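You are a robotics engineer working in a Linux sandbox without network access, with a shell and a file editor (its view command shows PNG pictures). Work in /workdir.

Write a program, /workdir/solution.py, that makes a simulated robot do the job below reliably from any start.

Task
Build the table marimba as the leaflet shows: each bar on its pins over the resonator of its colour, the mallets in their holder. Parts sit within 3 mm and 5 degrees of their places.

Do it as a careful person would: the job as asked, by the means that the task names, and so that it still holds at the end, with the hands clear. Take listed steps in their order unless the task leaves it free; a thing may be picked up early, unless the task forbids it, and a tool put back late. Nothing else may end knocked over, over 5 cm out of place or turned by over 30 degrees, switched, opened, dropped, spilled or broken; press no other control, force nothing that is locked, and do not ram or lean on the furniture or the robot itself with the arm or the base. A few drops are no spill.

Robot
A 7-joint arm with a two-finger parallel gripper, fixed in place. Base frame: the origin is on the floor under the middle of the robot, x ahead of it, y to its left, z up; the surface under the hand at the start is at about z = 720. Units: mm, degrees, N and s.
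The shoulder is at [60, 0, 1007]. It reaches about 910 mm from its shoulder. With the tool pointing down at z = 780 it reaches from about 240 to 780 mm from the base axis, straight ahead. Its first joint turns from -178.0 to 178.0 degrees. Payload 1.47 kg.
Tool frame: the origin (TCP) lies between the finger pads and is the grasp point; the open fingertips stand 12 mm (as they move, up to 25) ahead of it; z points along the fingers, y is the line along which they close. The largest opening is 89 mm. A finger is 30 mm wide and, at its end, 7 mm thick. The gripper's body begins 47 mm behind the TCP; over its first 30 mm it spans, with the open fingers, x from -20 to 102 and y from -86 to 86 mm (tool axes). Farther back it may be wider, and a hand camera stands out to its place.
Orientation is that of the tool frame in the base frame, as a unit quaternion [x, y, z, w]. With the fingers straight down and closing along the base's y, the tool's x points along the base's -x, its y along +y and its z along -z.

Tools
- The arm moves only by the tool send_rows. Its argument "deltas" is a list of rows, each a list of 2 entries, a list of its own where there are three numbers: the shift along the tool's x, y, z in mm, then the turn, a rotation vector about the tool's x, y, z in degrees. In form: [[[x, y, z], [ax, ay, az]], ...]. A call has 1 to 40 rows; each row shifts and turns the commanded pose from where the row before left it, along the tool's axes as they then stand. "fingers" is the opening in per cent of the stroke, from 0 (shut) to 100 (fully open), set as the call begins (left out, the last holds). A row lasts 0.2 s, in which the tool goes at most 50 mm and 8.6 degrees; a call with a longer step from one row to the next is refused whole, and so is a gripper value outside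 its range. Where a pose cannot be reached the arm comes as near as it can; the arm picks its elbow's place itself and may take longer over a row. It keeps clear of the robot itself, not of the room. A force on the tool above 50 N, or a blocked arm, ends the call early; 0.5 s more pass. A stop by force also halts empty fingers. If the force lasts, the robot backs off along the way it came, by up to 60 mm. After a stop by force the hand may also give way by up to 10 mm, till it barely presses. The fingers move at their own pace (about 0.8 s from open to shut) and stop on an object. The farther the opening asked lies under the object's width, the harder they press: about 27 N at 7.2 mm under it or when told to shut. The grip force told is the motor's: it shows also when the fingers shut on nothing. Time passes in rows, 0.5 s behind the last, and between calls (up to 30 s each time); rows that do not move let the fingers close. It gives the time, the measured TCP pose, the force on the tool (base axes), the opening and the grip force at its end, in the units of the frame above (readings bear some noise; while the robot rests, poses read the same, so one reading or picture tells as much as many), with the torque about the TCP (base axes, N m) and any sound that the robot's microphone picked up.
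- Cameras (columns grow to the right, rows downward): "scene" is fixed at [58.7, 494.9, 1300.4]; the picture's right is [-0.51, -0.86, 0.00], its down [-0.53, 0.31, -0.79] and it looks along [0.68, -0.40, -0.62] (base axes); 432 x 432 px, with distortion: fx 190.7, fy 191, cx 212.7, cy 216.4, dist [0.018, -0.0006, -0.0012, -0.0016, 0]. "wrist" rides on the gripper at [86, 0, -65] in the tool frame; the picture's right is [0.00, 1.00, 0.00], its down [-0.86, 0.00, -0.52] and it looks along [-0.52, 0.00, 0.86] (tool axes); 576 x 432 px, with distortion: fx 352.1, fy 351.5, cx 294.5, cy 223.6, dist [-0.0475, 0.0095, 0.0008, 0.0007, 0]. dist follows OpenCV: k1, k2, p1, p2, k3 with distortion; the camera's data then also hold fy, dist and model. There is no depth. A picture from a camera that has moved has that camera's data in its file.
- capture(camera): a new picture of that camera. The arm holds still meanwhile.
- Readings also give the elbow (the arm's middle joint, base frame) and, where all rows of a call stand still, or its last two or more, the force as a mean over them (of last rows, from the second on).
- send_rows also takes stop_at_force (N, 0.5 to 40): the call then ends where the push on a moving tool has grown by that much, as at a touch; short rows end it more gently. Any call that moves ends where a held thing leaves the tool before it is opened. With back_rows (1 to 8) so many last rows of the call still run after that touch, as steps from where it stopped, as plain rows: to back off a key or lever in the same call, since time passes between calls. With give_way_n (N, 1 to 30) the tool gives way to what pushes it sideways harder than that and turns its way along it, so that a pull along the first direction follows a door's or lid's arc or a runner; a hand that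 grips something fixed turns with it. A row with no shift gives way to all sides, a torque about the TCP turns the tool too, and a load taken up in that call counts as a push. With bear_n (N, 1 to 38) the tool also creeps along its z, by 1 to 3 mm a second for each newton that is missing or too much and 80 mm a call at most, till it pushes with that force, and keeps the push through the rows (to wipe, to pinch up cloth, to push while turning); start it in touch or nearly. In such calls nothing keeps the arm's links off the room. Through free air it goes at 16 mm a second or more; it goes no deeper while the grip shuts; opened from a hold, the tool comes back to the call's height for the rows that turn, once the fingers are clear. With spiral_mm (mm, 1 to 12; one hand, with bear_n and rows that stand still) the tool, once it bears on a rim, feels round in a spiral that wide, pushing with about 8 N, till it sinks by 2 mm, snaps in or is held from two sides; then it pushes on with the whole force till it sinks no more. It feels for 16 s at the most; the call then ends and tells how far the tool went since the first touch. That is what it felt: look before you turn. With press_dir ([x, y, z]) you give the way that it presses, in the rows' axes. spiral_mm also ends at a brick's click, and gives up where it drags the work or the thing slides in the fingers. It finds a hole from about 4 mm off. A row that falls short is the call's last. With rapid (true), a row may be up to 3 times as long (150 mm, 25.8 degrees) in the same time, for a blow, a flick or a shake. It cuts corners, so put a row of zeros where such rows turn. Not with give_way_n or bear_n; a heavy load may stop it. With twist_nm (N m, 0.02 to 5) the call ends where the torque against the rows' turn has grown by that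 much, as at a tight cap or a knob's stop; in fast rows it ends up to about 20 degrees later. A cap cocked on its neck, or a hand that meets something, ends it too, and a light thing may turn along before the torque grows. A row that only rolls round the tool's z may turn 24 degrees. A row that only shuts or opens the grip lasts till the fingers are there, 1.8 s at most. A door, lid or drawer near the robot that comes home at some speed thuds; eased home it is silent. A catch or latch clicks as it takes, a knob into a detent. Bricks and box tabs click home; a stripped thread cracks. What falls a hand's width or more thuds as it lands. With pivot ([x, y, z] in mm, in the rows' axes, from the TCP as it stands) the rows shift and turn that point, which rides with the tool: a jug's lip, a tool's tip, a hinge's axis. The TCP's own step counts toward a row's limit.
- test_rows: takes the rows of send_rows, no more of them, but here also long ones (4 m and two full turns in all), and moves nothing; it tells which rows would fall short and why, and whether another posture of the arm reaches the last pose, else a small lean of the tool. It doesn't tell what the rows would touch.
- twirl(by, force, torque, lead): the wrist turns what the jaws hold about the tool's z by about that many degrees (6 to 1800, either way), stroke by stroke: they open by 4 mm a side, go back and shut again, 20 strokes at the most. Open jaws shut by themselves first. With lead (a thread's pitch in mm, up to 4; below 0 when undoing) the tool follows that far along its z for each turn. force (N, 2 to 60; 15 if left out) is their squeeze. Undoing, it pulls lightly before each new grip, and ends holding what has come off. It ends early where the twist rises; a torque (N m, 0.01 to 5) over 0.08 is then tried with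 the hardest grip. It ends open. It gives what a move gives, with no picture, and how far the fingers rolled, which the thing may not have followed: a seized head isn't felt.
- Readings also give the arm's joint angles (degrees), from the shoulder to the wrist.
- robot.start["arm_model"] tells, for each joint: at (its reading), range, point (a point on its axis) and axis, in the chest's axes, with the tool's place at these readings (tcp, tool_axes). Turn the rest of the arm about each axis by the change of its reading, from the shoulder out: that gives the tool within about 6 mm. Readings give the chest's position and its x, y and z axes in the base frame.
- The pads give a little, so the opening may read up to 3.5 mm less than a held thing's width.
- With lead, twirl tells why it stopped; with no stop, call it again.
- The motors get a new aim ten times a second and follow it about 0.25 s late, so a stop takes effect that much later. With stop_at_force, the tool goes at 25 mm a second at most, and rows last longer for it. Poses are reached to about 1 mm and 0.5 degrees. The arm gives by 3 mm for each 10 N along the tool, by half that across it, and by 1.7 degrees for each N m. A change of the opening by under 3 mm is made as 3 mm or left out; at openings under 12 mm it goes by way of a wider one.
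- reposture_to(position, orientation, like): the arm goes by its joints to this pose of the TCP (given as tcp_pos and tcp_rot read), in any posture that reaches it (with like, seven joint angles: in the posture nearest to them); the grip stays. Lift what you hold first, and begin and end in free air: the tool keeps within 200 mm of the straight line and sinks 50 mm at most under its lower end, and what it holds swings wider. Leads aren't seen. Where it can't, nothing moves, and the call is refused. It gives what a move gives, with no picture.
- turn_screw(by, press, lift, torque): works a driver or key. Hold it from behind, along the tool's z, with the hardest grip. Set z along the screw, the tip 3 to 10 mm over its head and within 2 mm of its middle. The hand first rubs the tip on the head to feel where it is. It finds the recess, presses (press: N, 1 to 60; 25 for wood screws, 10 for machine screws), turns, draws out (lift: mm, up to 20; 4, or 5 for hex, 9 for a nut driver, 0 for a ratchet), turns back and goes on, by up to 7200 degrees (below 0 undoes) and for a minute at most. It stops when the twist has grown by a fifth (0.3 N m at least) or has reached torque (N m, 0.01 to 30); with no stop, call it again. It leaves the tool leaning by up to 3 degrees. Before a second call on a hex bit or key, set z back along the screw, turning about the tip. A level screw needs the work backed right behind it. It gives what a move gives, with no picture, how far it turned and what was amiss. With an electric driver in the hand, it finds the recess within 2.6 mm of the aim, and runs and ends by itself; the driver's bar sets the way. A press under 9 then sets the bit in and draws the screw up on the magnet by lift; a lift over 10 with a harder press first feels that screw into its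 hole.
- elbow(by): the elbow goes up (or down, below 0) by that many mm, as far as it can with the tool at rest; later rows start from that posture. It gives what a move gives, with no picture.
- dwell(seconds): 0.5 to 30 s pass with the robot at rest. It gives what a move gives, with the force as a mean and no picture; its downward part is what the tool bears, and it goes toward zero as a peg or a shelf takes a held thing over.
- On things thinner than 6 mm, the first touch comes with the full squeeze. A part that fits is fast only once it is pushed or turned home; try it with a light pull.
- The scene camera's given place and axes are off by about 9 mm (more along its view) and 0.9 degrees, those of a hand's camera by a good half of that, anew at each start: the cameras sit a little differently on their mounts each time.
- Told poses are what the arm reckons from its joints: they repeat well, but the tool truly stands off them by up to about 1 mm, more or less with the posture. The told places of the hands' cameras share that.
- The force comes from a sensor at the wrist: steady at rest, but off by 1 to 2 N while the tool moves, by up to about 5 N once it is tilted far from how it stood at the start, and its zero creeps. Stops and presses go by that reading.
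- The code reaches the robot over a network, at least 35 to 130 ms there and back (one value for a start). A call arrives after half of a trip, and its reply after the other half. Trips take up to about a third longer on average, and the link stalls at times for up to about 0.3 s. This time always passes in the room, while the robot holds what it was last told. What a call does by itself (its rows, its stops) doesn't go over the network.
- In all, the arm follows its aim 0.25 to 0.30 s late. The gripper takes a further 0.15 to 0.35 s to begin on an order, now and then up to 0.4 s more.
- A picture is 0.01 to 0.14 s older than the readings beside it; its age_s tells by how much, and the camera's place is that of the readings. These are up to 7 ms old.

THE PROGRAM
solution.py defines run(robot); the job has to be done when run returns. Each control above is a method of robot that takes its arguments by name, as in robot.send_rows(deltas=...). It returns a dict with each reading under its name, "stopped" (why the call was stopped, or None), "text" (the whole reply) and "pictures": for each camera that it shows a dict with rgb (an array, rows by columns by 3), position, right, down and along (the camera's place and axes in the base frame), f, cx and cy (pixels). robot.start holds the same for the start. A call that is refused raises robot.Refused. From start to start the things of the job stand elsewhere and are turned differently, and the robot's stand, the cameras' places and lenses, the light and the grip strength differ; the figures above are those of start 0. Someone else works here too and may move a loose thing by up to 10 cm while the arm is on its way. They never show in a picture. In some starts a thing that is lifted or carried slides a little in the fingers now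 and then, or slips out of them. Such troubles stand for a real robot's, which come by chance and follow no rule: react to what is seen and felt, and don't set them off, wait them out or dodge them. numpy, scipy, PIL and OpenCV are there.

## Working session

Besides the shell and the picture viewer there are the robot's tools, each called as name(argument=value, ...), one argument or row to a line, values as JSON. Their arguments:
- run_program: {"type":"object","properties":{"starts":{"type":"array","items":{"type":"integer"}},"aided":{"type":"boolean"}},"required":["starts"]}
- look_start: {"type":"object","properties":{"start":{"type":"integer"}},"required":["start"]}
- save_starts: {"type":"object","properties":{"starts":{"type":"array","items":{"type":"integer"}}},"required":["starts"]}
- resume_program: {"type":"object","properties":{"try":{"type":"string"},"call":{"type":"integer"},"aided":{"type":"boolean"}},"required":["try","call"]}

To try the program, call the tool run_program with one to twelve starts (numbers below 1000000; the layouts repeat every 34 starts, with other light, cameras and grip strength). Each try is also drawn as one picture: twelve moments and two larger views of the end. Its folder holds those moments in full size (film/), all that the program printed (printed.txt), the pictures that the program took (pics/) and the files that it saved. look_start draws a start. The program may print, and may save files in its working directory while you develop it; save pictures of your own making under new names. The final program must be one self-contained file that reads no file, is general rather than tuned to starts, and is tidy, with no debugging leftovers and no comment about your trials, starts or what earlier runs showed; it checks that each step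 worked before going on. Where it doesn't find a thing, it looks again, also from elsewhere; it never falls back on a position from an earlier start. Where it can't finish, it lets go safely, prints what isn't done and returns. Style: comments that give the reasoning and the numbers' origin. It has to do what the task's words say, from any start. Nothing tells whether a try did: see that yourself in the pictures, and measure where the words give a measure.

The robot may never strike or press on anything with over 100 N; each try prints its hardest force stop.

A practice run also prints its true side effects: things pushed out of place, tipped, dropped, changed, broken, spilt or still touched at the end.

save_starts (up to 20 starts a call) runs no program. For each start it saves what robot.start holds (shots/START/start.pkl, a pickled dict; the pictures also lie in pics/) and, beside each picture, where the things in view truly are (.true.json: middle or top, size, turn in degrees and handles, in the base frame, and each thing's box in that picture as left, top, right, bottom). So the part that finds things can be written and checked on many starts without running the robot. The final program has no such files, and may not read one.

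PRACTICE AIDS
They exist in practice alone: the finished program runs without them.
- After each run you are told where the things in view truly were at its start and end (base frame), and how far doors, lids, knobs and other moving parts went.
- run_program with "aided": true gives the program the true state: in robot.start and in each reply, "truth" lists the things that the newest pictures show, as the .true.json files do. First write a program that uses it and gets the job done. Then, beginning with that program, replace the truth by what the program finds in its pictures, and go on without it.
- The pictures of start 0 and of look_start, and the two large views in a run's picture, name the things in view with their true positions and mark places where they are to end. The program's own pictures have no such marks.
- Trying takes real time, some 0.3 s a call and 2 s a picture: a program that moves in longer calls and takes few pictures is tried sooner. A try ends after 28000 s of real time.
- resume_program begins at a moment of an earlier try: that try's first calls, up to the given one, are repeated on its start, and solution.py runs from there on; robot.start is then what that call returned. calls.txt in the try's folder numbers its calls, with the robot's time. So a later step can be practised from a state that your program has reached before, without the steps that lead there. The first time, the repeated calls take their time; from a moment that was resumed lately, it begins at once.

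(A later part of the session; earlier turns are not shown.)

```bash
cd /workdir; sed -n 1,380p src/g_job.py
```

```text
# --------------------------------------------------------------------------------------------------- job

# Views of the kit about the frame's origin: the camera's place, the point it looks at and its yaw. Together they
# show the tray and the table round it twice over, and the frame from four sides.
SURVEY = [((-80, 330, 450), (-60, 350, 20), 0), ((-10, 430, 400), (-30, 360, 20), 70),
          ((-30, 230, 370), (0, 60, 110), 90), ((-130, 0, 390), (20, 0, 110), 135),
          ((-110, 0, 410), (-150, 0, 20), 0), ((-30, -230, 370), (0, -60, 110), -90),
          ((-10, -410, 420), (-30, -340, 20), -70), ((-80, -320, 450), (-60, -340, 20), 0)]
# The same for checking the work: from both ends and from the front.
INSPECTION = [((-60, 200, 400), (0, 50, 130), 60), ((-175, 0, 370), (-15, 0, 110), 135),
              ((-60, -250, 420), (0, -90, 130), -60)]


def viewpoint(eye, target, yaw):
    """The tool's pose that has the camera look from eye at target, the picture's top towards yaw."""
    along = unit(np.subtract(target, eye))
    right = unit(np.cross(along, rot(yaw * Z) @ X))
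    return pose(eye, np.c_[right, np.cross(along, right), along]) @ inverse(MOUNT)


class Job:
    def __init__(self, robot):
        self.robot, self.arm, self.parts = robot, Arm(robot), kit()
        self.frame = self.tray = self.leaflet = None
        self.mount_error = np.eye(4)
        self.held = self.plan = None        # the part in the fingers, and the Plan that says how it is held
        self.held_width, self.overview = 0.0, []

    # ---- what is where

    def surroundings(self):
        """The boxes of table, tray and leaflet. Till they are found, all up to 200 mm over the table counts."""
        if self.tray is None:
            return Boxes.of([(150, 1200, -700, 700, 0, TABLE_Z + 200)])
        return Boxes.join([TRAY.at(self.tray)] + ([] if self.leaflet is None else [LEAFLET.boxes.at(self.leaflet)]))

    def boxes_of(self, done, without=None):
        return Boxes.join(part.shape.boxes.at(part.at) for part in self.parts
                          if part.at is not None and part.done == done and part is not without)

    def fixed(self, without=None):
        """The boxes of what stays put: the surroundings, the frame and the parts that are built in."""
        frame = NOTHING if self.frame is None else FRAME.boxes.at(self.frame)
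        return Boxes.join([self.surroundings(), frame, self.boxes_of(True, without)])

    def things(self, without=None):
        return Boxes.join([self.fixed(without), self.boxes_of(False, without)])

    def planner(self, part):
        return Planner(self.arm, self.fixed(part), self.boxes_of(False, part), BESIDE_TRAY.at(self.tray), part.failed)

    def look(self):
        data = self.robot.capture(camera="wrist")["pictures"]["wrist"]
        self.arm.compare(told_pose(data))
        return Picture(data, self.arm.opening, self.arm.mount, self.mount_error)

    def look_from(self, views):
        """Pictures from those of the views (eye, target, yaw) that the arm can take, at another yaw if need be."""
        pictures = []
        for eye, target, yaw in views:
            for twist in (0, 30, -30, 60, -60):
                view = viewpoint(eye, target, yaw + twist)
                if self.load().gaps(self.things(), view)[0] < 20:
                    continue
                try:
                    self.travel(view)
                except Trouble:
                    continue
                pictures.append(self.look())
                break
        return pictures

    def look_all_over(self, shift=(0, 0, 0), twist=0):
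        return self.look_from((apply(self.tray, np.add(eye, shift)), apply(self.tray, target), yaw + twist)
                              for eye, target, yaw in SURVEY)

    def find_the_frame(self):
        """Finds the frame from high up, then pins it down together with the camera's seat on the hand."""
        for attempt, (x, y) in enumerate(((520, 0), (520, 200), (520, -200), (400, 0), (620, 0))):
            for picture in self.look_from([((min(x, 540), y, 1270), (x, y, TABLE_Z), 0)]):
                yaws = np.arange(-30, 31, 2.5) if attempt else (-2.5, 0, 2.5)
                at, match = find_frame(picture, pose((x + 30, y, TABLE_Z)), 160, yaws)
                if match.edges > 0.8 and match.count > 150:
                    self.frame = self.tray = pose((*at[:2, 3], TABLE_Z), rot(rot_vector(at[:3, :3])[2] * Z))
                    self.leaflet = find_leaflet(self.frame, [picture])[0]
                    self.overview = [picture] + self.look_all_over()
                    fitted = calibrate(self.frame, self.overview)
                    if fitted:
                        self.frame, self.mount_error = fitted
                        self.tray = self.frame
                        at, match = find_leaflet(self.frame, self.overview)
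                        self.leaflet = at if match.good else None
                        return
        raise Trouble("the frame is not to be seen")

    def track_frame(self, pictures):
        """Measures the frame anew, as it has some 3 mm of play in the tray; what is built in goes with it.

        Seen together with a part it shares that picture's errors, and these drop out. But one picture may show few
        edges across the frame, so it takes several to tell of a larger shift.
        """
        boxes = Boxes.join([self.surroundings(), self.boxes_of(True), self.boxes_of(False)] +
                           ([self.held.shape.boxes.at(self.arm.tool @ inverse(self.plan.hold))] if self.held else []))
        searches = [(WIDE[2:], 0.3, 0.05)] + (len(pictures) > 1) * [((12, 9) + WIDE, 5, 0)]
        fits = []
        for reaches, play, bonus in searches:
            at = fit(FRAME, self.frame, pictures, boxes, reaches, (play, play, 0.5, 0.03, 0.03, play / 6))
            fits.append((Match(FRAME, at, pictures, boxes).edges + bonus, at))
        edges, at = max(fits, key=lambda pair: pair[0])
        if edges > 0.55:
            shift, vector = difference(self.frame, at)
            before, self.frame = self.frame, nudge(self.frame, shift * (1, 1, 0), vector * Z)
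            for part in self.parts:
                if part.done:
                    part.at = self.frame @ inverse(before) @ part.at

    def assign(self, sightings):
        """Gives each part the best of its sightings (part, pose, Match) that no other part has taken."""
        for part, at, _ in sorted(sightings, key=lambda sighting: -sighting[2].score - 0.3 * sighting[2].ends):
            # No part lies inside another, the tray or the leaflet, whose drawings look like parts.
            others = Boxes.join([other.shape.boxes.at(other.at) for other in self.parts if other.at is not None] +
                                [TRAY.pick([1]).at(self.tray)] +
                                ([] if self.leaflet is None else [LEAFLET.boxes.at(self.leaflet).grown(-4)]))
            others = others.pick(others.half[:, 0] > 2)         # a bar may well be on its pins
            if part.at is None and part.shape.boxes.gaps(others, at)[0] > -4:
                part.at = at

    def missing(self):
        return [part for part in self.parts if part.at is None and part is not self.held]

    def locate(self, pictures, around=None, reach=750):
        """Looks in pictures for the parts whose place isn't known."""
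        if around is None:
            around = apply(self.tray, (-100, 0, 0))
            self.assign([(part, *seen) for part in self.missing()
                         for seen in packed(part, self.tray, pictures, self.things())])
        # A part that another one hides matches only once that one is known, so there are several rounds.
        wanted = None
        while wanted != self.missing():
            wanted, things = self.missing(), self.things()
            found = {name: find(part, pictures, things, around, reach, self.places(part).goals[0])
                     for name, part in {part.name: part for part in wanted}.items()}
            self.assign([(part, *seen) for part in wanted for seen in found[part.name]])

    def look_round(self, place, height, aside):
        """Looks at a place from two sides, from that high and that far aside, and checks the loose parts near it."""
        target = np.r_[place[:2], TABLE_Z + 30]
        inward, far = -unit(target * (1, 1, 0)), np.linalg.norm(target[:2])
        eye = target + inward * (far - np.clip(far - 60, 430, 950 - height)) + height * Z       # where the arm gets to
        heading = np.degrees(np.arctan2(target[1], target[0]))
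        self.recheck(self.look_from((eye + side * aside * np.cross(Z, inward), target, heading - side * 75)
                                    for side in (1, -1)), target, 250)

    def look_for(self, part, around):
        """Looks for a part where it was last, then all over from new places, and closely at traces of its paint."""
        if part.at is None and part.kind == "panel":        # from straight above it would be seen edge on
            self.recheck(self.look_at_frame(), self.frame[:3, 3], 250)
        if part.at is None and around is not None:
            self.look_round(around, 370, 70)
        for shift, twist in (((0, 0, 0), 0), ((-45, 0, 25), 25), ((50, 0, 0), -25)):
            if part.at is None:
                self.overview = self.look_all_over(shift, twist)
                self.recheck(self.overview, None, 750)
            if part.at is None and part.colour:
                for place in specks(part.colour, self.overview, self.things(), self.tray):
                    if part.at is None:
                        self.look_round(place + shift, 270, 130 + twist)
        if part.at is None:
            raise Trouble(f"the {part.name} is not to be seen")

    def recheck(self, pictures, around, reach, closely=None):
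        """Checks the loose parts that pictures should show; those that have been moved are looked for in them.

        The part to be checked closely is measured anew even if it seems to be where it was.
        """
        for part in self.parts:
            if part.at is None or part.done or (around is not None and np.linalg.norm(part.at[:3, 3] - around) > reach):
                continue
            boxes = self.things(part)
            views = nearest_views(pictures, part.at[:3, 3], boxes)
            match = Match(part.shape, part.at, views, boxes) if views else None
            if match and match.count > 25 and (part is closely or not match.confirms):
                # One picture tells height poorly, so unless it clearly says otherwise the height stays as known.
                kept = settle(part, part.at, views, boxes, (5, 5, 0.3, 0.7, 0.7, 6))
                loose = settle(part, part.at, views, boxes, reaches=(12, 9) + WIDE)
                at, match = loose if loose[1].edges > kept[1].edges + 0.07 else kept
                if part.kind == "panel" and len(views) == 1:        # edge on, it tells nothing of a shift in its plane
                    at = fit(part.shape, part.at, views, boxes, WIDE, (0.02, 5, 0.02, 0.7, 0.01, 3), part.at[:3, :3])
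                    match = Match(part.shape, at, views, boxes)
                if match.confirms:
                    part.at = at
                elif match.score < 0.7:
                    part.at = None
        if pictures and self.missing():
            self.locate(pictures, around, reach)

    # ---- getting about

    def load(self):
        """The boxes of the hand and of what it holds, in the tool's frame."""
        hand = hand_boxes(self.arm.opening)
        return Boxes.join([hand, self.held.shape.boxes.at(inverse(self.plan.hold))]) if self.held else hand

    def free(self, path, things, room):
        """Whether the load keeps that much room along a path, or no less than it has at the path's ends."""
        gaps = self.load().gaps(things, path)
        return gaps.min() > min(room, gaps[0] - 1, gaps[-1] - 1)

    def ways_up(self, start, things, height):
        """Free straight ways (their middle and top) from a pose to where the load is above a height.

        Near full stretch the arm cannot rise straight up: the hand has to lean outward or come nearer in.
        """
        lift, outward = max(0.0, height - self.load().lowest(start)), unit(start[:3, 3] * (1, 1, 0))
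        for inward, lean in ((0, 0), (0, 12), (50, 0), (0, 24), (100, 0), (50, 24), (160, 0), (-60, 0)):
            top = nudge(start, lift * Z - inward * outward, lean * np.cross(outward, Z))
            line = [between(start, top, share) for share in np.linspace(0, 1, 7)]
            if self.free(line, things, 6):
                yield line[3::3]

    def travel(self, target, then=None):
        """Goes to a pose, over the top of all things, in a posture from which the pose then is in reach too."""
        arm, things = self.arm, self.things()
        far, turned = apart(arm.aim, target)
        ahead = [target] + ([] if then is None else [then])
        if (far < 130 and turned < 20 and arm.reaches(ahead) and
                self.free([between(arm.aim, target, share) for share in np.linspace(0, 1, 8)], things, 6)):
            return self.arrive(arm.slide(target))
        # The tallest things are the mallets: 170 mm in the tray and 220 mm in their holder.
        tallest = TABLE_Z + (220 if any(part.done and part.kind == "mallet" for part in self.parts) else 170)
        for height, by_home in itertools.product(tallest + np.array((35, 90, 170)), (False, True)):
            for way in self.ways_up(target, things, height):
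                end, joints = way[-1], arm.posture(ahead[::-1] + way)
                if joints is not None:
                    break
            else:
                continue
            straight_up = raised(arm.aim, max(0.0, height - self.load().lowest(arm.aim)))
            start = next((way[-1] for way in self.ways_up(arm.aim, things, height) if arm.reaches(way)), straight_up)
            stops = [arm.solve(start, arm.joints), joints[-1]]
            stops[0] = arm.joints if stops[0] is None else stops[0]
            if by_home:         # a posture with the hand high and pointing down, halfway round
                stops.insert(1, np.mean(stops, 0) * (1, 0, 0, 0, 0, 0, 1) + (0, -10, 0, 90, 0, 80, 0))
            arcs = [[arm.chain(one + share * (other - one))[0] for share in np.linspace(0, 1, 20)]
                    for one, other in zip(stops, stops[1:])]
            if all(self.free(arc, things, 22) for arc in arcs):
                if sum(apart(arm.aim, start)) > 3:
                    self.arrive(arm.slide(start, step=40))
                tops = [arc[-1] for arc in arcs[:-1]] + [end]
                if all(arm.swing(top, stop) for top, stop in zip(tops, stops[1:])):
                    return self.arrive(sum(apart(end, target)) < 0.1 or arm.slide(target, step=40))
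                self.arrive(went=True)
        raise Trouble("there is no free way")

    def check_hold(self):
        part = self.held
        if part and self.arm.opening < self.held_width - 4:
            self.held_width, part.seen = self.arm.opening, self.arm.tool[:3, 3]
            if self.held_width > 4:
                raise Trouble(f"the fingers slipped onto a thinner piece of the {part.name}")
            self.held = None
            raise Dropped(f"the {part.name} slipped out of the fingers")

    def arrive(self, went):
        """Checks a move: the part is still held, nothing was in the way, and the tool is where it should be."""
        if apart(self.arm.tool, self.arm.aim)[0] > 2:
            self.arm.send([STILL] * 3)      # it may not have come to rest yet
        self.check_hold()
        far, turned = apart(self.arm.tool, self.arm.aim)
        if far > 2 or turned > 1:       # more than the arm's usual error: it has been told something else
            self.arm.aim = self.arm.tool
        if not went or far > 6 or turned > 3:
            raise Trouble("a move was cut short")

    # ---- taking and putting

    def places(self, part):
        """The Places of a part's seat. Of twins, the first takes the farther seat unless it is at the nearer one."""
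        def nearness(other):
            return apply(inverse(self.frame), other.at[:3, 3])[0] if other.at is not None else 0

        taken = [other for other in self.parts if other.name == part.name and other.done and other is not part]
        side = -np.sign(nearness(taken[0])) if taken else 1
        if not taken and part.at is not None and apart(part.at, seats(part, self.frame, -1)[0])[0] < 15:
            side = -1
        # A tube that is in its hole slides home by itself, so fingers held aslant may let go of it early.
        drops = (0, 5, 10, 15) if part.kind == "resonator" else (0,)
        goals, rise = seats(part, self.frame, side), way_in(part) + HOVER
        point = apply(raised(goals[0], rise), lattice((-6, 6), (-6, 6), [-147])) if part.kind == "mallet" else []
        return Places(goals, drops, rise, point, True)

    def seat_near(self, part, at):
        return min(self.places(part).goals, key=lambda goal: sum(apart(goal, at)))

    def resting_places(self, part):
        """Places to lay a part down in. A resonator or a mallet goes on bare ground near by, best where a grip at
        45 degrees can take it and stand it up. The panel is stood on its edge beside its clips. If it is held by
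        its edges it is laid on them, with its middle 6 mm past them: it tips, and raises an edge."""
        planner, things, places = self.planner(part), self.things(part), self.places(part)
        upright = things.pick(things.middle[:, 2] > TABLE_Z + 5)
        if part.kind == "panel":
            standing, lying = (self.tray @ spread_over(spots, [rot(yaw * Z) @ rot(roll * X) for yaw, roll in
                                                               lattice((-90, 90), rolls)])
                               for spots, rolls in ((lattice((-100, -147), (-5, -25, 15), [TRAY_TOP + 24]), (0, 180)),
                                                    ([(-108, -5, 27.5)], (-90, 90))))
            gaps = part.shape.boxes.gaps(upright, standing, 6)
            return [Places(standing[gaps == gaps.max()], (0,), 30, [], False), Places(lying, (0, 4), 30, [], False)]
        spots = lattice(range(-260, 41, 30), (-540, -500, -300, 300, 360, 480, 520), [0])
        spots[:, 2] = np.where((abs(spots - TRAY.middle[1]) < TRAY.half[1])[:, :2].all(1), TRAY_TOP, 0)
        handy, bare = [], []
        # Near spots come first; beside the tray, the hand might meet things that are not of the kit.
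        remote = np.linalg.norm(apply(self.tray, spots) - part.at[:3, 3], axis=1)
        remote += 2 * np.maximum(abs(spots[:, 1]) - 440, 0)
        for spot in apply(self.tray, spots[remote.argsort()]):
            yaws = np.degrees(np.arctan2(spot[1], spot[0])) + np.sign(spot[1]) * np.array((-60, 60, -100, 100, 0, 180))
            lying = spread_over([spot + (0.7 - part.shape.corners[0, 0]) * Z],
                                [rot(yaw * Z) @ rot(-90 * Y) for yaw in yaws])
            lying = [at for at in lying[part.shape.boxes.gaps(upright, lying) > 10] if self.bare(part, at)]
            bare += lying
            handy += itertools.islice((at for at in lying if planner.choose(at, part.grips, places)), 1)
            if len(handy) > 3:
                break
        rolls = [turn(np.degrees(part.shape.droop) * Y) @ turn(roll * Z) for roll in range(0, 360, 90)]
        return [Places(np.array([at @ roll for at in poses for roll in rolls]), (0, 4, 8), 40, [], False)
                for poses in (handy, bare) if poses]

    def bare(self, part, at):
        """Whether the ground under a pose is of one level and looks plain: no edge of anything, nothing unknown."""
        ground = apply(at, lattice([part.shape.corners[0, 0]], range(-24, 25, 6),
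                                   range(-int(part.shape.length) - 10, 20, 6)))
        on_tray = (abs(apply(inverse(self.tray), ground) - TRAY.middle[1]) < TRAY.half[1] + 1)[:, :2].all(1)
        views = [view for view in self.overview if view.sees(ground + Z, self.things()).all()]
        if on_tray.any() != on_tray.all() or not views:
            return False
        colours = cv2.remap(views[0].rgb, views[0].project(ground)[0][None], None, cv2.INTER_LINEAR)[0]
        tints = colours / (colours.sum(1, keepdims=True) + 1)       # shadows change the brightness alone
        return np.percentile(abs(tints - np.median(tints, 0)).max(1), 92) < 0.025

    def prepare(self, part):
        """A Plan for a part and its Places: its seat, or just a better place to take it from."""
        if part.grips is None:
            part.grips, part.spare_grips = grips(part)
        places = self.places(part)
        plan = self.planner(part).choose(part.at, part.grips, places)
        if part.spare_grips and (plan is None or (plan.cost > 10 and not part.moves)):
            for aside in self.resting_places(part) if part.moves < 4 else []:
                other = self.planner(part).choose(part.at, part.grips + part.spare_grips, aside)
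                if other and (plan is None or other.cost < plan.cost - 3):
                    return other, aside
                if plan:
                    break
        return plan, places

    def face(self, part, before, on, opening):
        """Brings the hand before a part. Says whether a picture from there shows the part where it was thought."""
        arm, planned = self.arm, part.at
        if arm.opening > opening + 3 or (arm.opening < opening - 3 and self.load().lowest(arm.aim) > TABLE_Z + 150):
            arm.fingers(opening)
        self.travel(before, on)
        if abs(arm.opening - opening) > 3:
            arm.fingers(opening)
        picture = self.look()
        self.recheck([picture], part.seen, 220, part)
        if part.at is None or not Match(part.shape, part.at, [picture], self.things(part)).confirms:
            part.at = None
            return False
        far, turned = apart(planned, part.at)
        return far < 6 and turned < 8

    def drag(self, part):
        """Drags a part that the hand has no room to take. The pads have more friction on it than the ground has."""
        arm, path = self.arm, None
        # At first it gets another look, and the other parts get their turn, which may make room.
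        if part.cornered and apply(part.at, part.shape.corners)[:, 2].max() < TABLE_Z + 70:
            path = self.planner(part).dragging(part.shape, part.at, OPEN_GROUND.at(self.tray))
        if path is None:
            part.at, part.cornered = None, True
            raise Trouble(f"the hand finds no room to take the {part.name}")
        over, on, after = path
        part.failed.append(after)       # if the part is dragged again, it did fail
```

```bash
cd /workdir; sed -n 380,730p src/g_job.py
```

```text
        part.failed.append(after)       # if the part is dragged again, it did fail
        if self.face(part, over, on, 0):
            if arm.slide(raised(on, 10), step=5, feel=5) and not arm.slide(raised(on, -10), step=2, feel=4):
                arm.press(5, after[:3, 3] - on[:3, 3], give_way_n=2, stop_at_force=20)
                part.seen = part.seen + after[:3, 3] - on[:3, 3]
            part.at = None
            self.arrive(arm.slide(raised(arm.aim, LIFT), step=12))

    def approach(self, part):
        """Plans a grip and brings the hand before it, till a picture from there shows the part where it was planned."""
        for _ in range(5):
            self.look_for(part, part.seen)
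            part.seen = part.at[:3, 3]
            plan, places = self.prepare(part)
            self.plan = plan
            if plan is None:
                self.drag(part)
            elif self.face(part, plan.path[3], plan.path[0], plan.opening):
                paths, cost, _ = self.planner(part).takings(part.at, plan.width, plan.hold[None], plan.slant)
                if np.isfinite(cost[0]):
                    return plan._replace(path=paths[0]), places
        raise Trouble(f"the {part.name} is not where it seemed to be")

    def take(self, part, plan):
        arm, grip = self.arm, plan.path[0]
        self.arrive(arm.slide(plan.path[2], grip @ pose(-35 * Z), step=20))
        # Fingertips that are to end just over something go on till they touch it: that gives the deepest hold.
        by_touch = not plan.slant and finger_boxes(plan.width + 1).gaps(
            Boxes.join([self.fixed(), part.shape.boxes.at(part.at)]), grip @ pose(1.5 * Z))[0] < 0
        if not arm.slide(grip @ pose(2 * by_touch * Z), step=4, feel=5):
            if apply(inverse(grip), arm.tool[:3, 3])[2] < -2:
                arm.slide(plan.path[3], step=15)
                part.at = None
                raise Trouble(f"the fingers met something on their way to the {part.name}")
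        # The frame is light: a part that jams in it would drag it along.
        in_frame = part.shape.boxes.gaps(Boxes.join([FRAME.boxes.at(self.frame), self.boxes_of(True)]), part.at)[0] < -2
        arm.close_gently() if in_frame or plan.slant else arm.fingers(0)
        if plan.slant:
            arm.draw_up(30)
        # The pads give by up to 3.5 mm.
        if not plan.width - 4.5 < arm.opening < plan.width + 2.5:
            arm.fingers(plan.opening)
            arm.slide(plan.path[3], step=15)
            part.at = None
            raise Trouble(f"the fingers did not close on the {part.name} as they should")
        self.held, self.plan = part, plan if plan.slant else plan._replace(hold=inverse(part.at) @ arm.aim)
        self.held_width, part.origin, part.at = arm.opening, part.at, None
        if in_frame:
            arm.draw_up(way_in(part) + 5)
        start = arm.aim
        self.arrive(arm.slide(raised(start, 6), raised(start, 16), raised(start, LIFT), step=12))

    def sight_held(self):
        """Looks at the held part and notes how it is held. Gives the picture."""
        part, picture = self.held, self.look()
        guess, things, axes = picture.tool @ inverse(self.plan.hold), self.things(), picture.tool[:3, :3]
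        pad = picture.tool @ pose(14 * Z)

        def fitted(start, reaches, play, bonus=0.0):
            at = fit(part.shape, start, [picture], things, reaches, play, axes)
            return Match(part.shape, at, [picture], things, within=1.2).edges + bonus, at

        # One picture leaves depth and pitch vague, so unless it clearly says otherwise the part is as it was taken.
        firm = (0.4, 0.5, 0.4, 0.3, 0.3, 0.3)
        sliding = (6, 1, 6, 1, 8, 1)        # between flat pads it can only slide, and turn about their axis
        if part.kind == "mallet":           # a round head turns every way, but cannot slide far and still be held
            firm, sliding = (1.5, 0.5, 0.1, 3, 3, 1), (3, 0.5, 1, 8, 8, 1)
        if part.kind == "panel":            # edge on, it shows nothing of a shift along it; its weight draws it down
            firm, sliding = (0.1, 0.5, 6, 0.3, 0.1, 0.3), (0.1, 1, 6, 1, 8, 1)
        reaches = (12, 9) + WIDE if part.kind in ("mallet", "panel") else (6,) + WIDE[2:]
        fits = [fitted(guess, reaches, firm, 0.07), fitted(guess, (12, 9) + WIDE, sliding)]
        if max(score for score, _ in fits) < 0.75 and part.kind != "panel":
            slips = spread_over(lattice(range(-12, 13, 3), [0], range(-15, 10, 3)),
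                                [rot(by * Y) for by in np.arange(-40, 41, 2.5)])
            search = Search(part.shape, [picture], NOTHING, guess[2, 3])
            fits += [fitted(at, WIDE, sliding) for at in search.best(pad @ slips @ inverse(pad) @ guess, (0.7,) * 6)[0]]
        score, at = max(fits, key=lambda pair: pair[0])
        if part.kind == "panel":            # so the pads' middle is taken to stay where it was along it
            at = at @ pose((apply(inverse(at), pad[:3, 3]) - apply(inverse(guess), pad[:3, 3])) * X)
        if score > 0.55:
            self.plan = self.plan._replace(hold=inverse(at) @ picture.tool)
        return picture

    def replanned(self, places):
        """The Plan to bring the part to one of its Places as it is now held, or None."""
        grip = Grips(self.plan.width, self.plan.hold[None], np.zeros(1))
        plan = self.planner(self.held).choose(None, [grip], places)
        return plan and self.plan._replace(goal=plan.goal, drop=plan.drop)

    def line_up(self, places):
        """Holds the part over its goal and checks that by sight. Gives the tool's pose with the part in its goal."""
        part = self.held
        # A part that is being stood up may have swung in the fingers: it gets a first look well above the frame.
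        stood_up = places.final and part.kind in ("resonator", "mallet") and angle(part.origin[:3, 2], Z) > 30
        high = [raised(self.plan.goal, up) @ self.plan.hold for up in (0, places.rise + 80)]
        for higher in (80 * (stood_up and self.arm.posture(high) is not None), 0, 0, 0, 0, 0):
            before = self.plan
            self.travel(raised(before.goal, places.rise + higher) @ before.hold, before.goal @ before.hold)
            picture = self.sight_held()
            far, turned = apart(before.hold, self.plan.hold)
            if far > 3 or turned > 3:       # it has slid: the fingers may need other room now
                # Edge on, the panel does not show its new hold well enough for its slots. It has to be taken anew.
                plan = None if part.kind == "panel" else self.replanned(places)
                if plan is None:
                    raise Trouble(f"the {part.name} has slid too far in the fingers")
                self.plan = plan
            elif not higher:
                if places.final:
                    self.track_frame([picture])
                    self.plan = self.plan._replace(goal=self.seat_near(part, self.plan.goal))
                return self.plan.goal @ self.plan.hold
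        raise Trouble(f"the {part.name} keeps sliding in the fingers")

    def start_in(self, target, depth):
        """Starts a long part into its seat. Gives the target, mended by what was felt, or None if an end stays out.

        An end that lands beside its slot or dowel makes hardly any force, since the part turns in the fingers at
        0.4 N m, but it shows in the torque. That end is rubbed about in steps of 1.5 mm, less than its play.
        """
        arm = self.arm
        free, along, end = arm.wrench, self.plan.goal[:3, 0], np.zeros(3)
        for back, aside in ((0, 0), (1.5, 0), (0, 1.5), (0, -1.5), (1.5, -1.5), (1.5, 1.5), (3, 0)):
            tried = nudge(target, aside * np.cross(Z, end) - back * end)
            arm.slide(raised(tried, way_in(self.held) - depth), step=2)
            self.check_hold()
            force, torque = arm.wrench - free
            tipping = np.cross(Z, torque) @ along
            if force[2] < 3 and abs(tipping) < 0.15:
                return tried
            end = end if end.any() else along * np.copysign(1, tipping)
        # The ends are out of sight: where one catches, it may well stand out farther than thought.
        self.plan = self.plan._replace(hold=inverse(nudge(self.plan.goal, 1.5 * end)) @ self.plan.goal @ self.plan.hold)
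        return None

    def hangs_askew(self):
        """Whether the panel has gone in with one end only. In a weak grip it turns without a torque to tell of it."""
        if self.held.kind != "panel":
            return False
        self.sight_held()
        return abs((self.arm.aim @ inverse(self.plan.hold))[2, 0]) > 0.05       # 54 mm of slot make a slope of 0.16

    def lower(self, target):
        """Lowers the held part till it touches, or is as low as it is to go. Says whether it met anything."""
        arm, drop = self.arm, self.plan.drop
        above = arm.aim[2, 3] - target[2, 3]
        end = raised(target, drop or -4)
        if above > 14:
            arm.slide(raised(target, above - 2), step=3)
        if above - drop < 14 or arm.slide(raised(end, 10), step=4.5, feel=7):
            arm.slide(end, step=2, feel=6)
        self.check_hold()
        return arm.tool[2, 3] > end[2, 3] + 0.7

    def work_in(self, target, search):
        """Helps a part that has stuck on its way in. Says whether it is home.

        On a taper it needs only a push and a hand that gives way; on a rim the hand has to search.
        """
        arm, askew = self.arm, self.hangs_askew()
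        for manner in [{"give_way_n": 2}] + search * [{"spiral_mm": 3}]:
            # A part that has missed its hole stands 11 mm too high at the least. A mallet's point would only skid.
            left = arm.tool[2, 3] - target[2, 3] - self.plan.drop
            if left > 4.5 and not askew and (self.held.kind != "mallet" or left < HOLDER_DEPTH - 2):
                arm.press(min(1.5 + left / 12, 8), **manner)
                self.check_hold()
                askew = self.hangs_askew()
        left = arm.tool[2, 3] - target[2, 3] - self.plan.drop
        if self.plan.drop and left < -1:
            arm.slide(raised(arm.aim, -left), step=4)
        return left < 6 and not askew

    def lean(self, target):
        """Leaves a mallet as upright as it will stay: on its point it topples right across the hole's play.

        Moving the head 7 mm aside levers the point to one wall; moving it 3.6 mm to the other side then levers the
        point to the hole's middle. The stick rests on the rim, with its own middle 2 mm off the axis.
        """
        arm = self.arm
        outward = np.copysign(1, (target[:3, 3] - apply(self.frame, HOLDER_Y * Y)) @ target[:3, 1]) * Y
        down = raised(target, arm.tool[2, 3] - target[2, 3] - 0.5)
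        up = raised(down, 2)
        arm.slide(up, up @ pose(-7 * outward), up @ pose(3.6 * outward), down @ pose(3.6 * outward), step=1)

    def put_aside(self, places):
        """Lays the held part down to take it anew, and sees where it has come to rest."""
        part = self.held
        part.moves += 1
        if part.kind == "panel":        # neither its hold nor its place can be told from straight above
            self.set_down()
        else:
            self.lower(self.line_up(places))
            self.let_go(self.plan.goal)
            self.recheck([self.look()], part.seen, 150, part)

    def put(self, places):
        """Brings the held part to its seat, lets go and checks in a picture that it is there."""
        part, arm = self.held, self.arm
        for attempt in range(1 if part.kind == "panel" else 5):     # a panel that has caught has turned in the fingers
            target = self.line_up(places)
            height = arm.aim[2, 3]
            # The panel's slant is hard to see, so one end may meet its slot some mm after the other.
            for depth in {"panel": (4, 10), "rail": (4,)}.get(part.kind, ()):
                target = None if target is None else self.start_in(target, depth)
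            borne = target is None or self.lower(target) or part.kind in ("resonator", "mallet")
            if target is not None and borne and self.work_in(target, attempt > 0):
                break
            arm.draw_up(height - arm.tool[2, 3])
            self.check_hold()
            if not borne:
                raise Trouble(f"nothing bears the {part.name}, so it is not held as it seemed")
            if attempt % 2:
                self.look_at_frame()
        else:
            raise Trouble(f"the {part.name} does not go in")
        if part.kind == "mallet":
            self.lean(target)
        self.let_go(self.plan.goal)
        picture = self.look()
        self.track_frame([picture])
        part.done = self.sits(part, [picture]) or self.sits(part, self.look_at_frame())
        if not part.done:
            part.at = None
            raise Trouble(f"the {part.name} did not stay in its place")
        # With its head 5.5 mm off, a mallet's middle is 3 mm off: it is better set again.
        if part.kind == "mallet" and apart(part.at, self.plan.goal)[0] > 5.5 and part.moves < 2:
            part.done, part.moves = False, part.moves + 1

    def miss(self, part, at):
        """How far a part at a pose is out of its seat, at the worse end."""
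        ends = part.shape.ends
        return np.linalg.norm(apply(at, ends) - apply(self.seat_near(part, at), ends), axis=1).max()

    def sits(self, part, pictures):
        """Whether pictures show a part in its seat. It is sought at the seat's height: depth is hard to see."""
        seat, things, leans = self.seat_near(part, part.at), self.things(part), part.kind == "mallet"
        fits = [fit(part.shape, guess, pictures, things, WIDE, (2, 2, 0.1, *[1 if leans else 0.1] * 2, 2))
                for guess in (leanings(seat) if leans else [seat])]
        edges, at = max(((Match(part.shape, at, pictures, things, within=1.5).edges, at) for at in fits),
                        key=lambda pair: pair[0])
        # In its seat a part shows some nine tenths of its edges, but with one end out of it still three quarters.
        if 0.65 < edges < 0.87 and len(pictures) > 1:
            rivals = [other for other, _ in find(part, pictures, things, seat[:3, 3], 200, seat)
                      if apart(other, seat)[0] < 40] + [fit(part.shape, at, pictures, things)]
            if any(self.miss(part, other) > 4 + 8 * leans and
                   Match(part.shape, other, pictures, things, within=1.5).edges > edges + 0.08 for other in rivals):
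                return False
        # No part has more than 2 mm of play where it meets what takes it; at a mallet's head that makes 9 mm.
        if self.miss(part, at) > 3 + 7 * leans or edges < (0.65 if len(pictures) > 1 else 0.83):
            return False
        part.at = at
        return True

    def look_at_frame(self):
        pictures = self.look_from((apply(self.frame, eye), apply(self.frame, target), yaw)
                                  for eye, target, yaw in INSPECTION)
        if not pictures:
            raise Trouble("the arm finds no way to look at the frame")
        self.track_frame(pictures)
        return pictures

    def let_go(self, at):
        """Opens the fingers a little and draws them straight up off the part, which is then at that pose."""
        part, arm, self.held = self.held, self.arm, None
        part.at, part.seen = at, at[:3, 3]
        arm.fingers(self.plan.width + LET_GO)
        start = arm.aim
        arm.slide(raised(start, 5), raised(start, 25), raised(start, 70), step=15)

    def set_down(self):
        """Sets the held part down by feel in its goal, or else on what is below. It is then looked for anew."""
        part, target = self.held, self.plan.goal @ self.plan.hold
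        try:
            self.travel(raised(target, LIFT), target)
            self.lower(target)
        except Trouble:
            if self.held:
                self.arm.slide(raised(self.arm.aim, TABLE_Z - self.load().lowest(self.arm.aim)), step=4, feel=4)
        if self.held:
            self.let_go(self.arm.aim @ inverse(self.plan.hold))
        part.at = None

    def put_back(self):
        """Sets the held part down where it was taken from, or the panel on its edge."""
        self.plan = self.plan._replace(goal=self.held.origin, drop=0)
        if self.held.kind == "panel":
            self.plan = self.replanned(self.resting_places(self.held)[0]) or self.plan
        self.set_down()

    def install(self, part, retries=4):
        """One go at a part, and at once another if it drops: where it fell, it may be in the way of the next."""
        self.plan = None
        try:
            self.look_for(part, part.seen)
            if not part.done and apart(part.at, self.seat_near(part, part.at))[0] < 4:      # it has dropped right in
                part.done = self.sits(part, self.look_at_frame())
            while not part.done:
                plan, places = self.approach(part)
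                self.take(part, plan)
                self.put(places) if places.final else self.put_aside(places)
        except Trouble as trouble:
            print(f"{part.name}: {trouble}")
            part.failed += [self.plan.path[0]] if self.plan else []
            if self.held:
                self.put_back()
            if isinstance(trouble, Dropped) and retries:
                self.install(part, retries - 1)

    def build(self):
        """Goes through the leaflet's steps. Each is checked from three sides before the next one covers it."""
        self.find_the_frame()
        self.locate(self.overview)
        resonators, panel, rails, bars, mallets = ([part for part in self.parts if part.kind == kind]
                                                   for kind in ("resonator", "panel", "rail", "bar", "mallet"))
        # Those that stand go first, the tallest first: they topple at a touch.
        resonators.sort(key=lambda part: 0 if part.at is None else -part.at[2, 3])
        for step in (resonators, panel, rails, bars[:4], bars, bars + mallets):
            for _ in range(6):
                for part in step:
                    self.install(part)
                pictures = self.look_at_frame()
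                for part in step:
                    if part.done and not self.sits(part, pictures):
                        print(f"{part.name}: it has left its place")
                        part.done, part.at = False, None
                if all(part.done for part in step):
                    break
            else:
                raise Trouble("a step of the leaflet could not be finished")

    def give_up(self):
        """Sets down what is held and takes the hand out of the way."""
        try:
            if self.held:
                self.put_back()
            self.arm.slide(raised(self.arm.aim, max(0.0, TABLE_Z + 250 - self.load().lowest(self.arm.aim))), feel=10)
        except Trouble as trouble:
            print("The hand could not be taken away:", trouble)


def run(robot):
    job = Job(robot)
    try:
        job.build()
    except Exception as trouble:        # whatever the cause, the hand must not be left holding a part
        print("Stopped:", trouble)
        job.give_up()
    left = [part.name for part in job.parts if not part.done]
    print("Not done: " + ", ".join(left) if left else "The marimba is built.")
```

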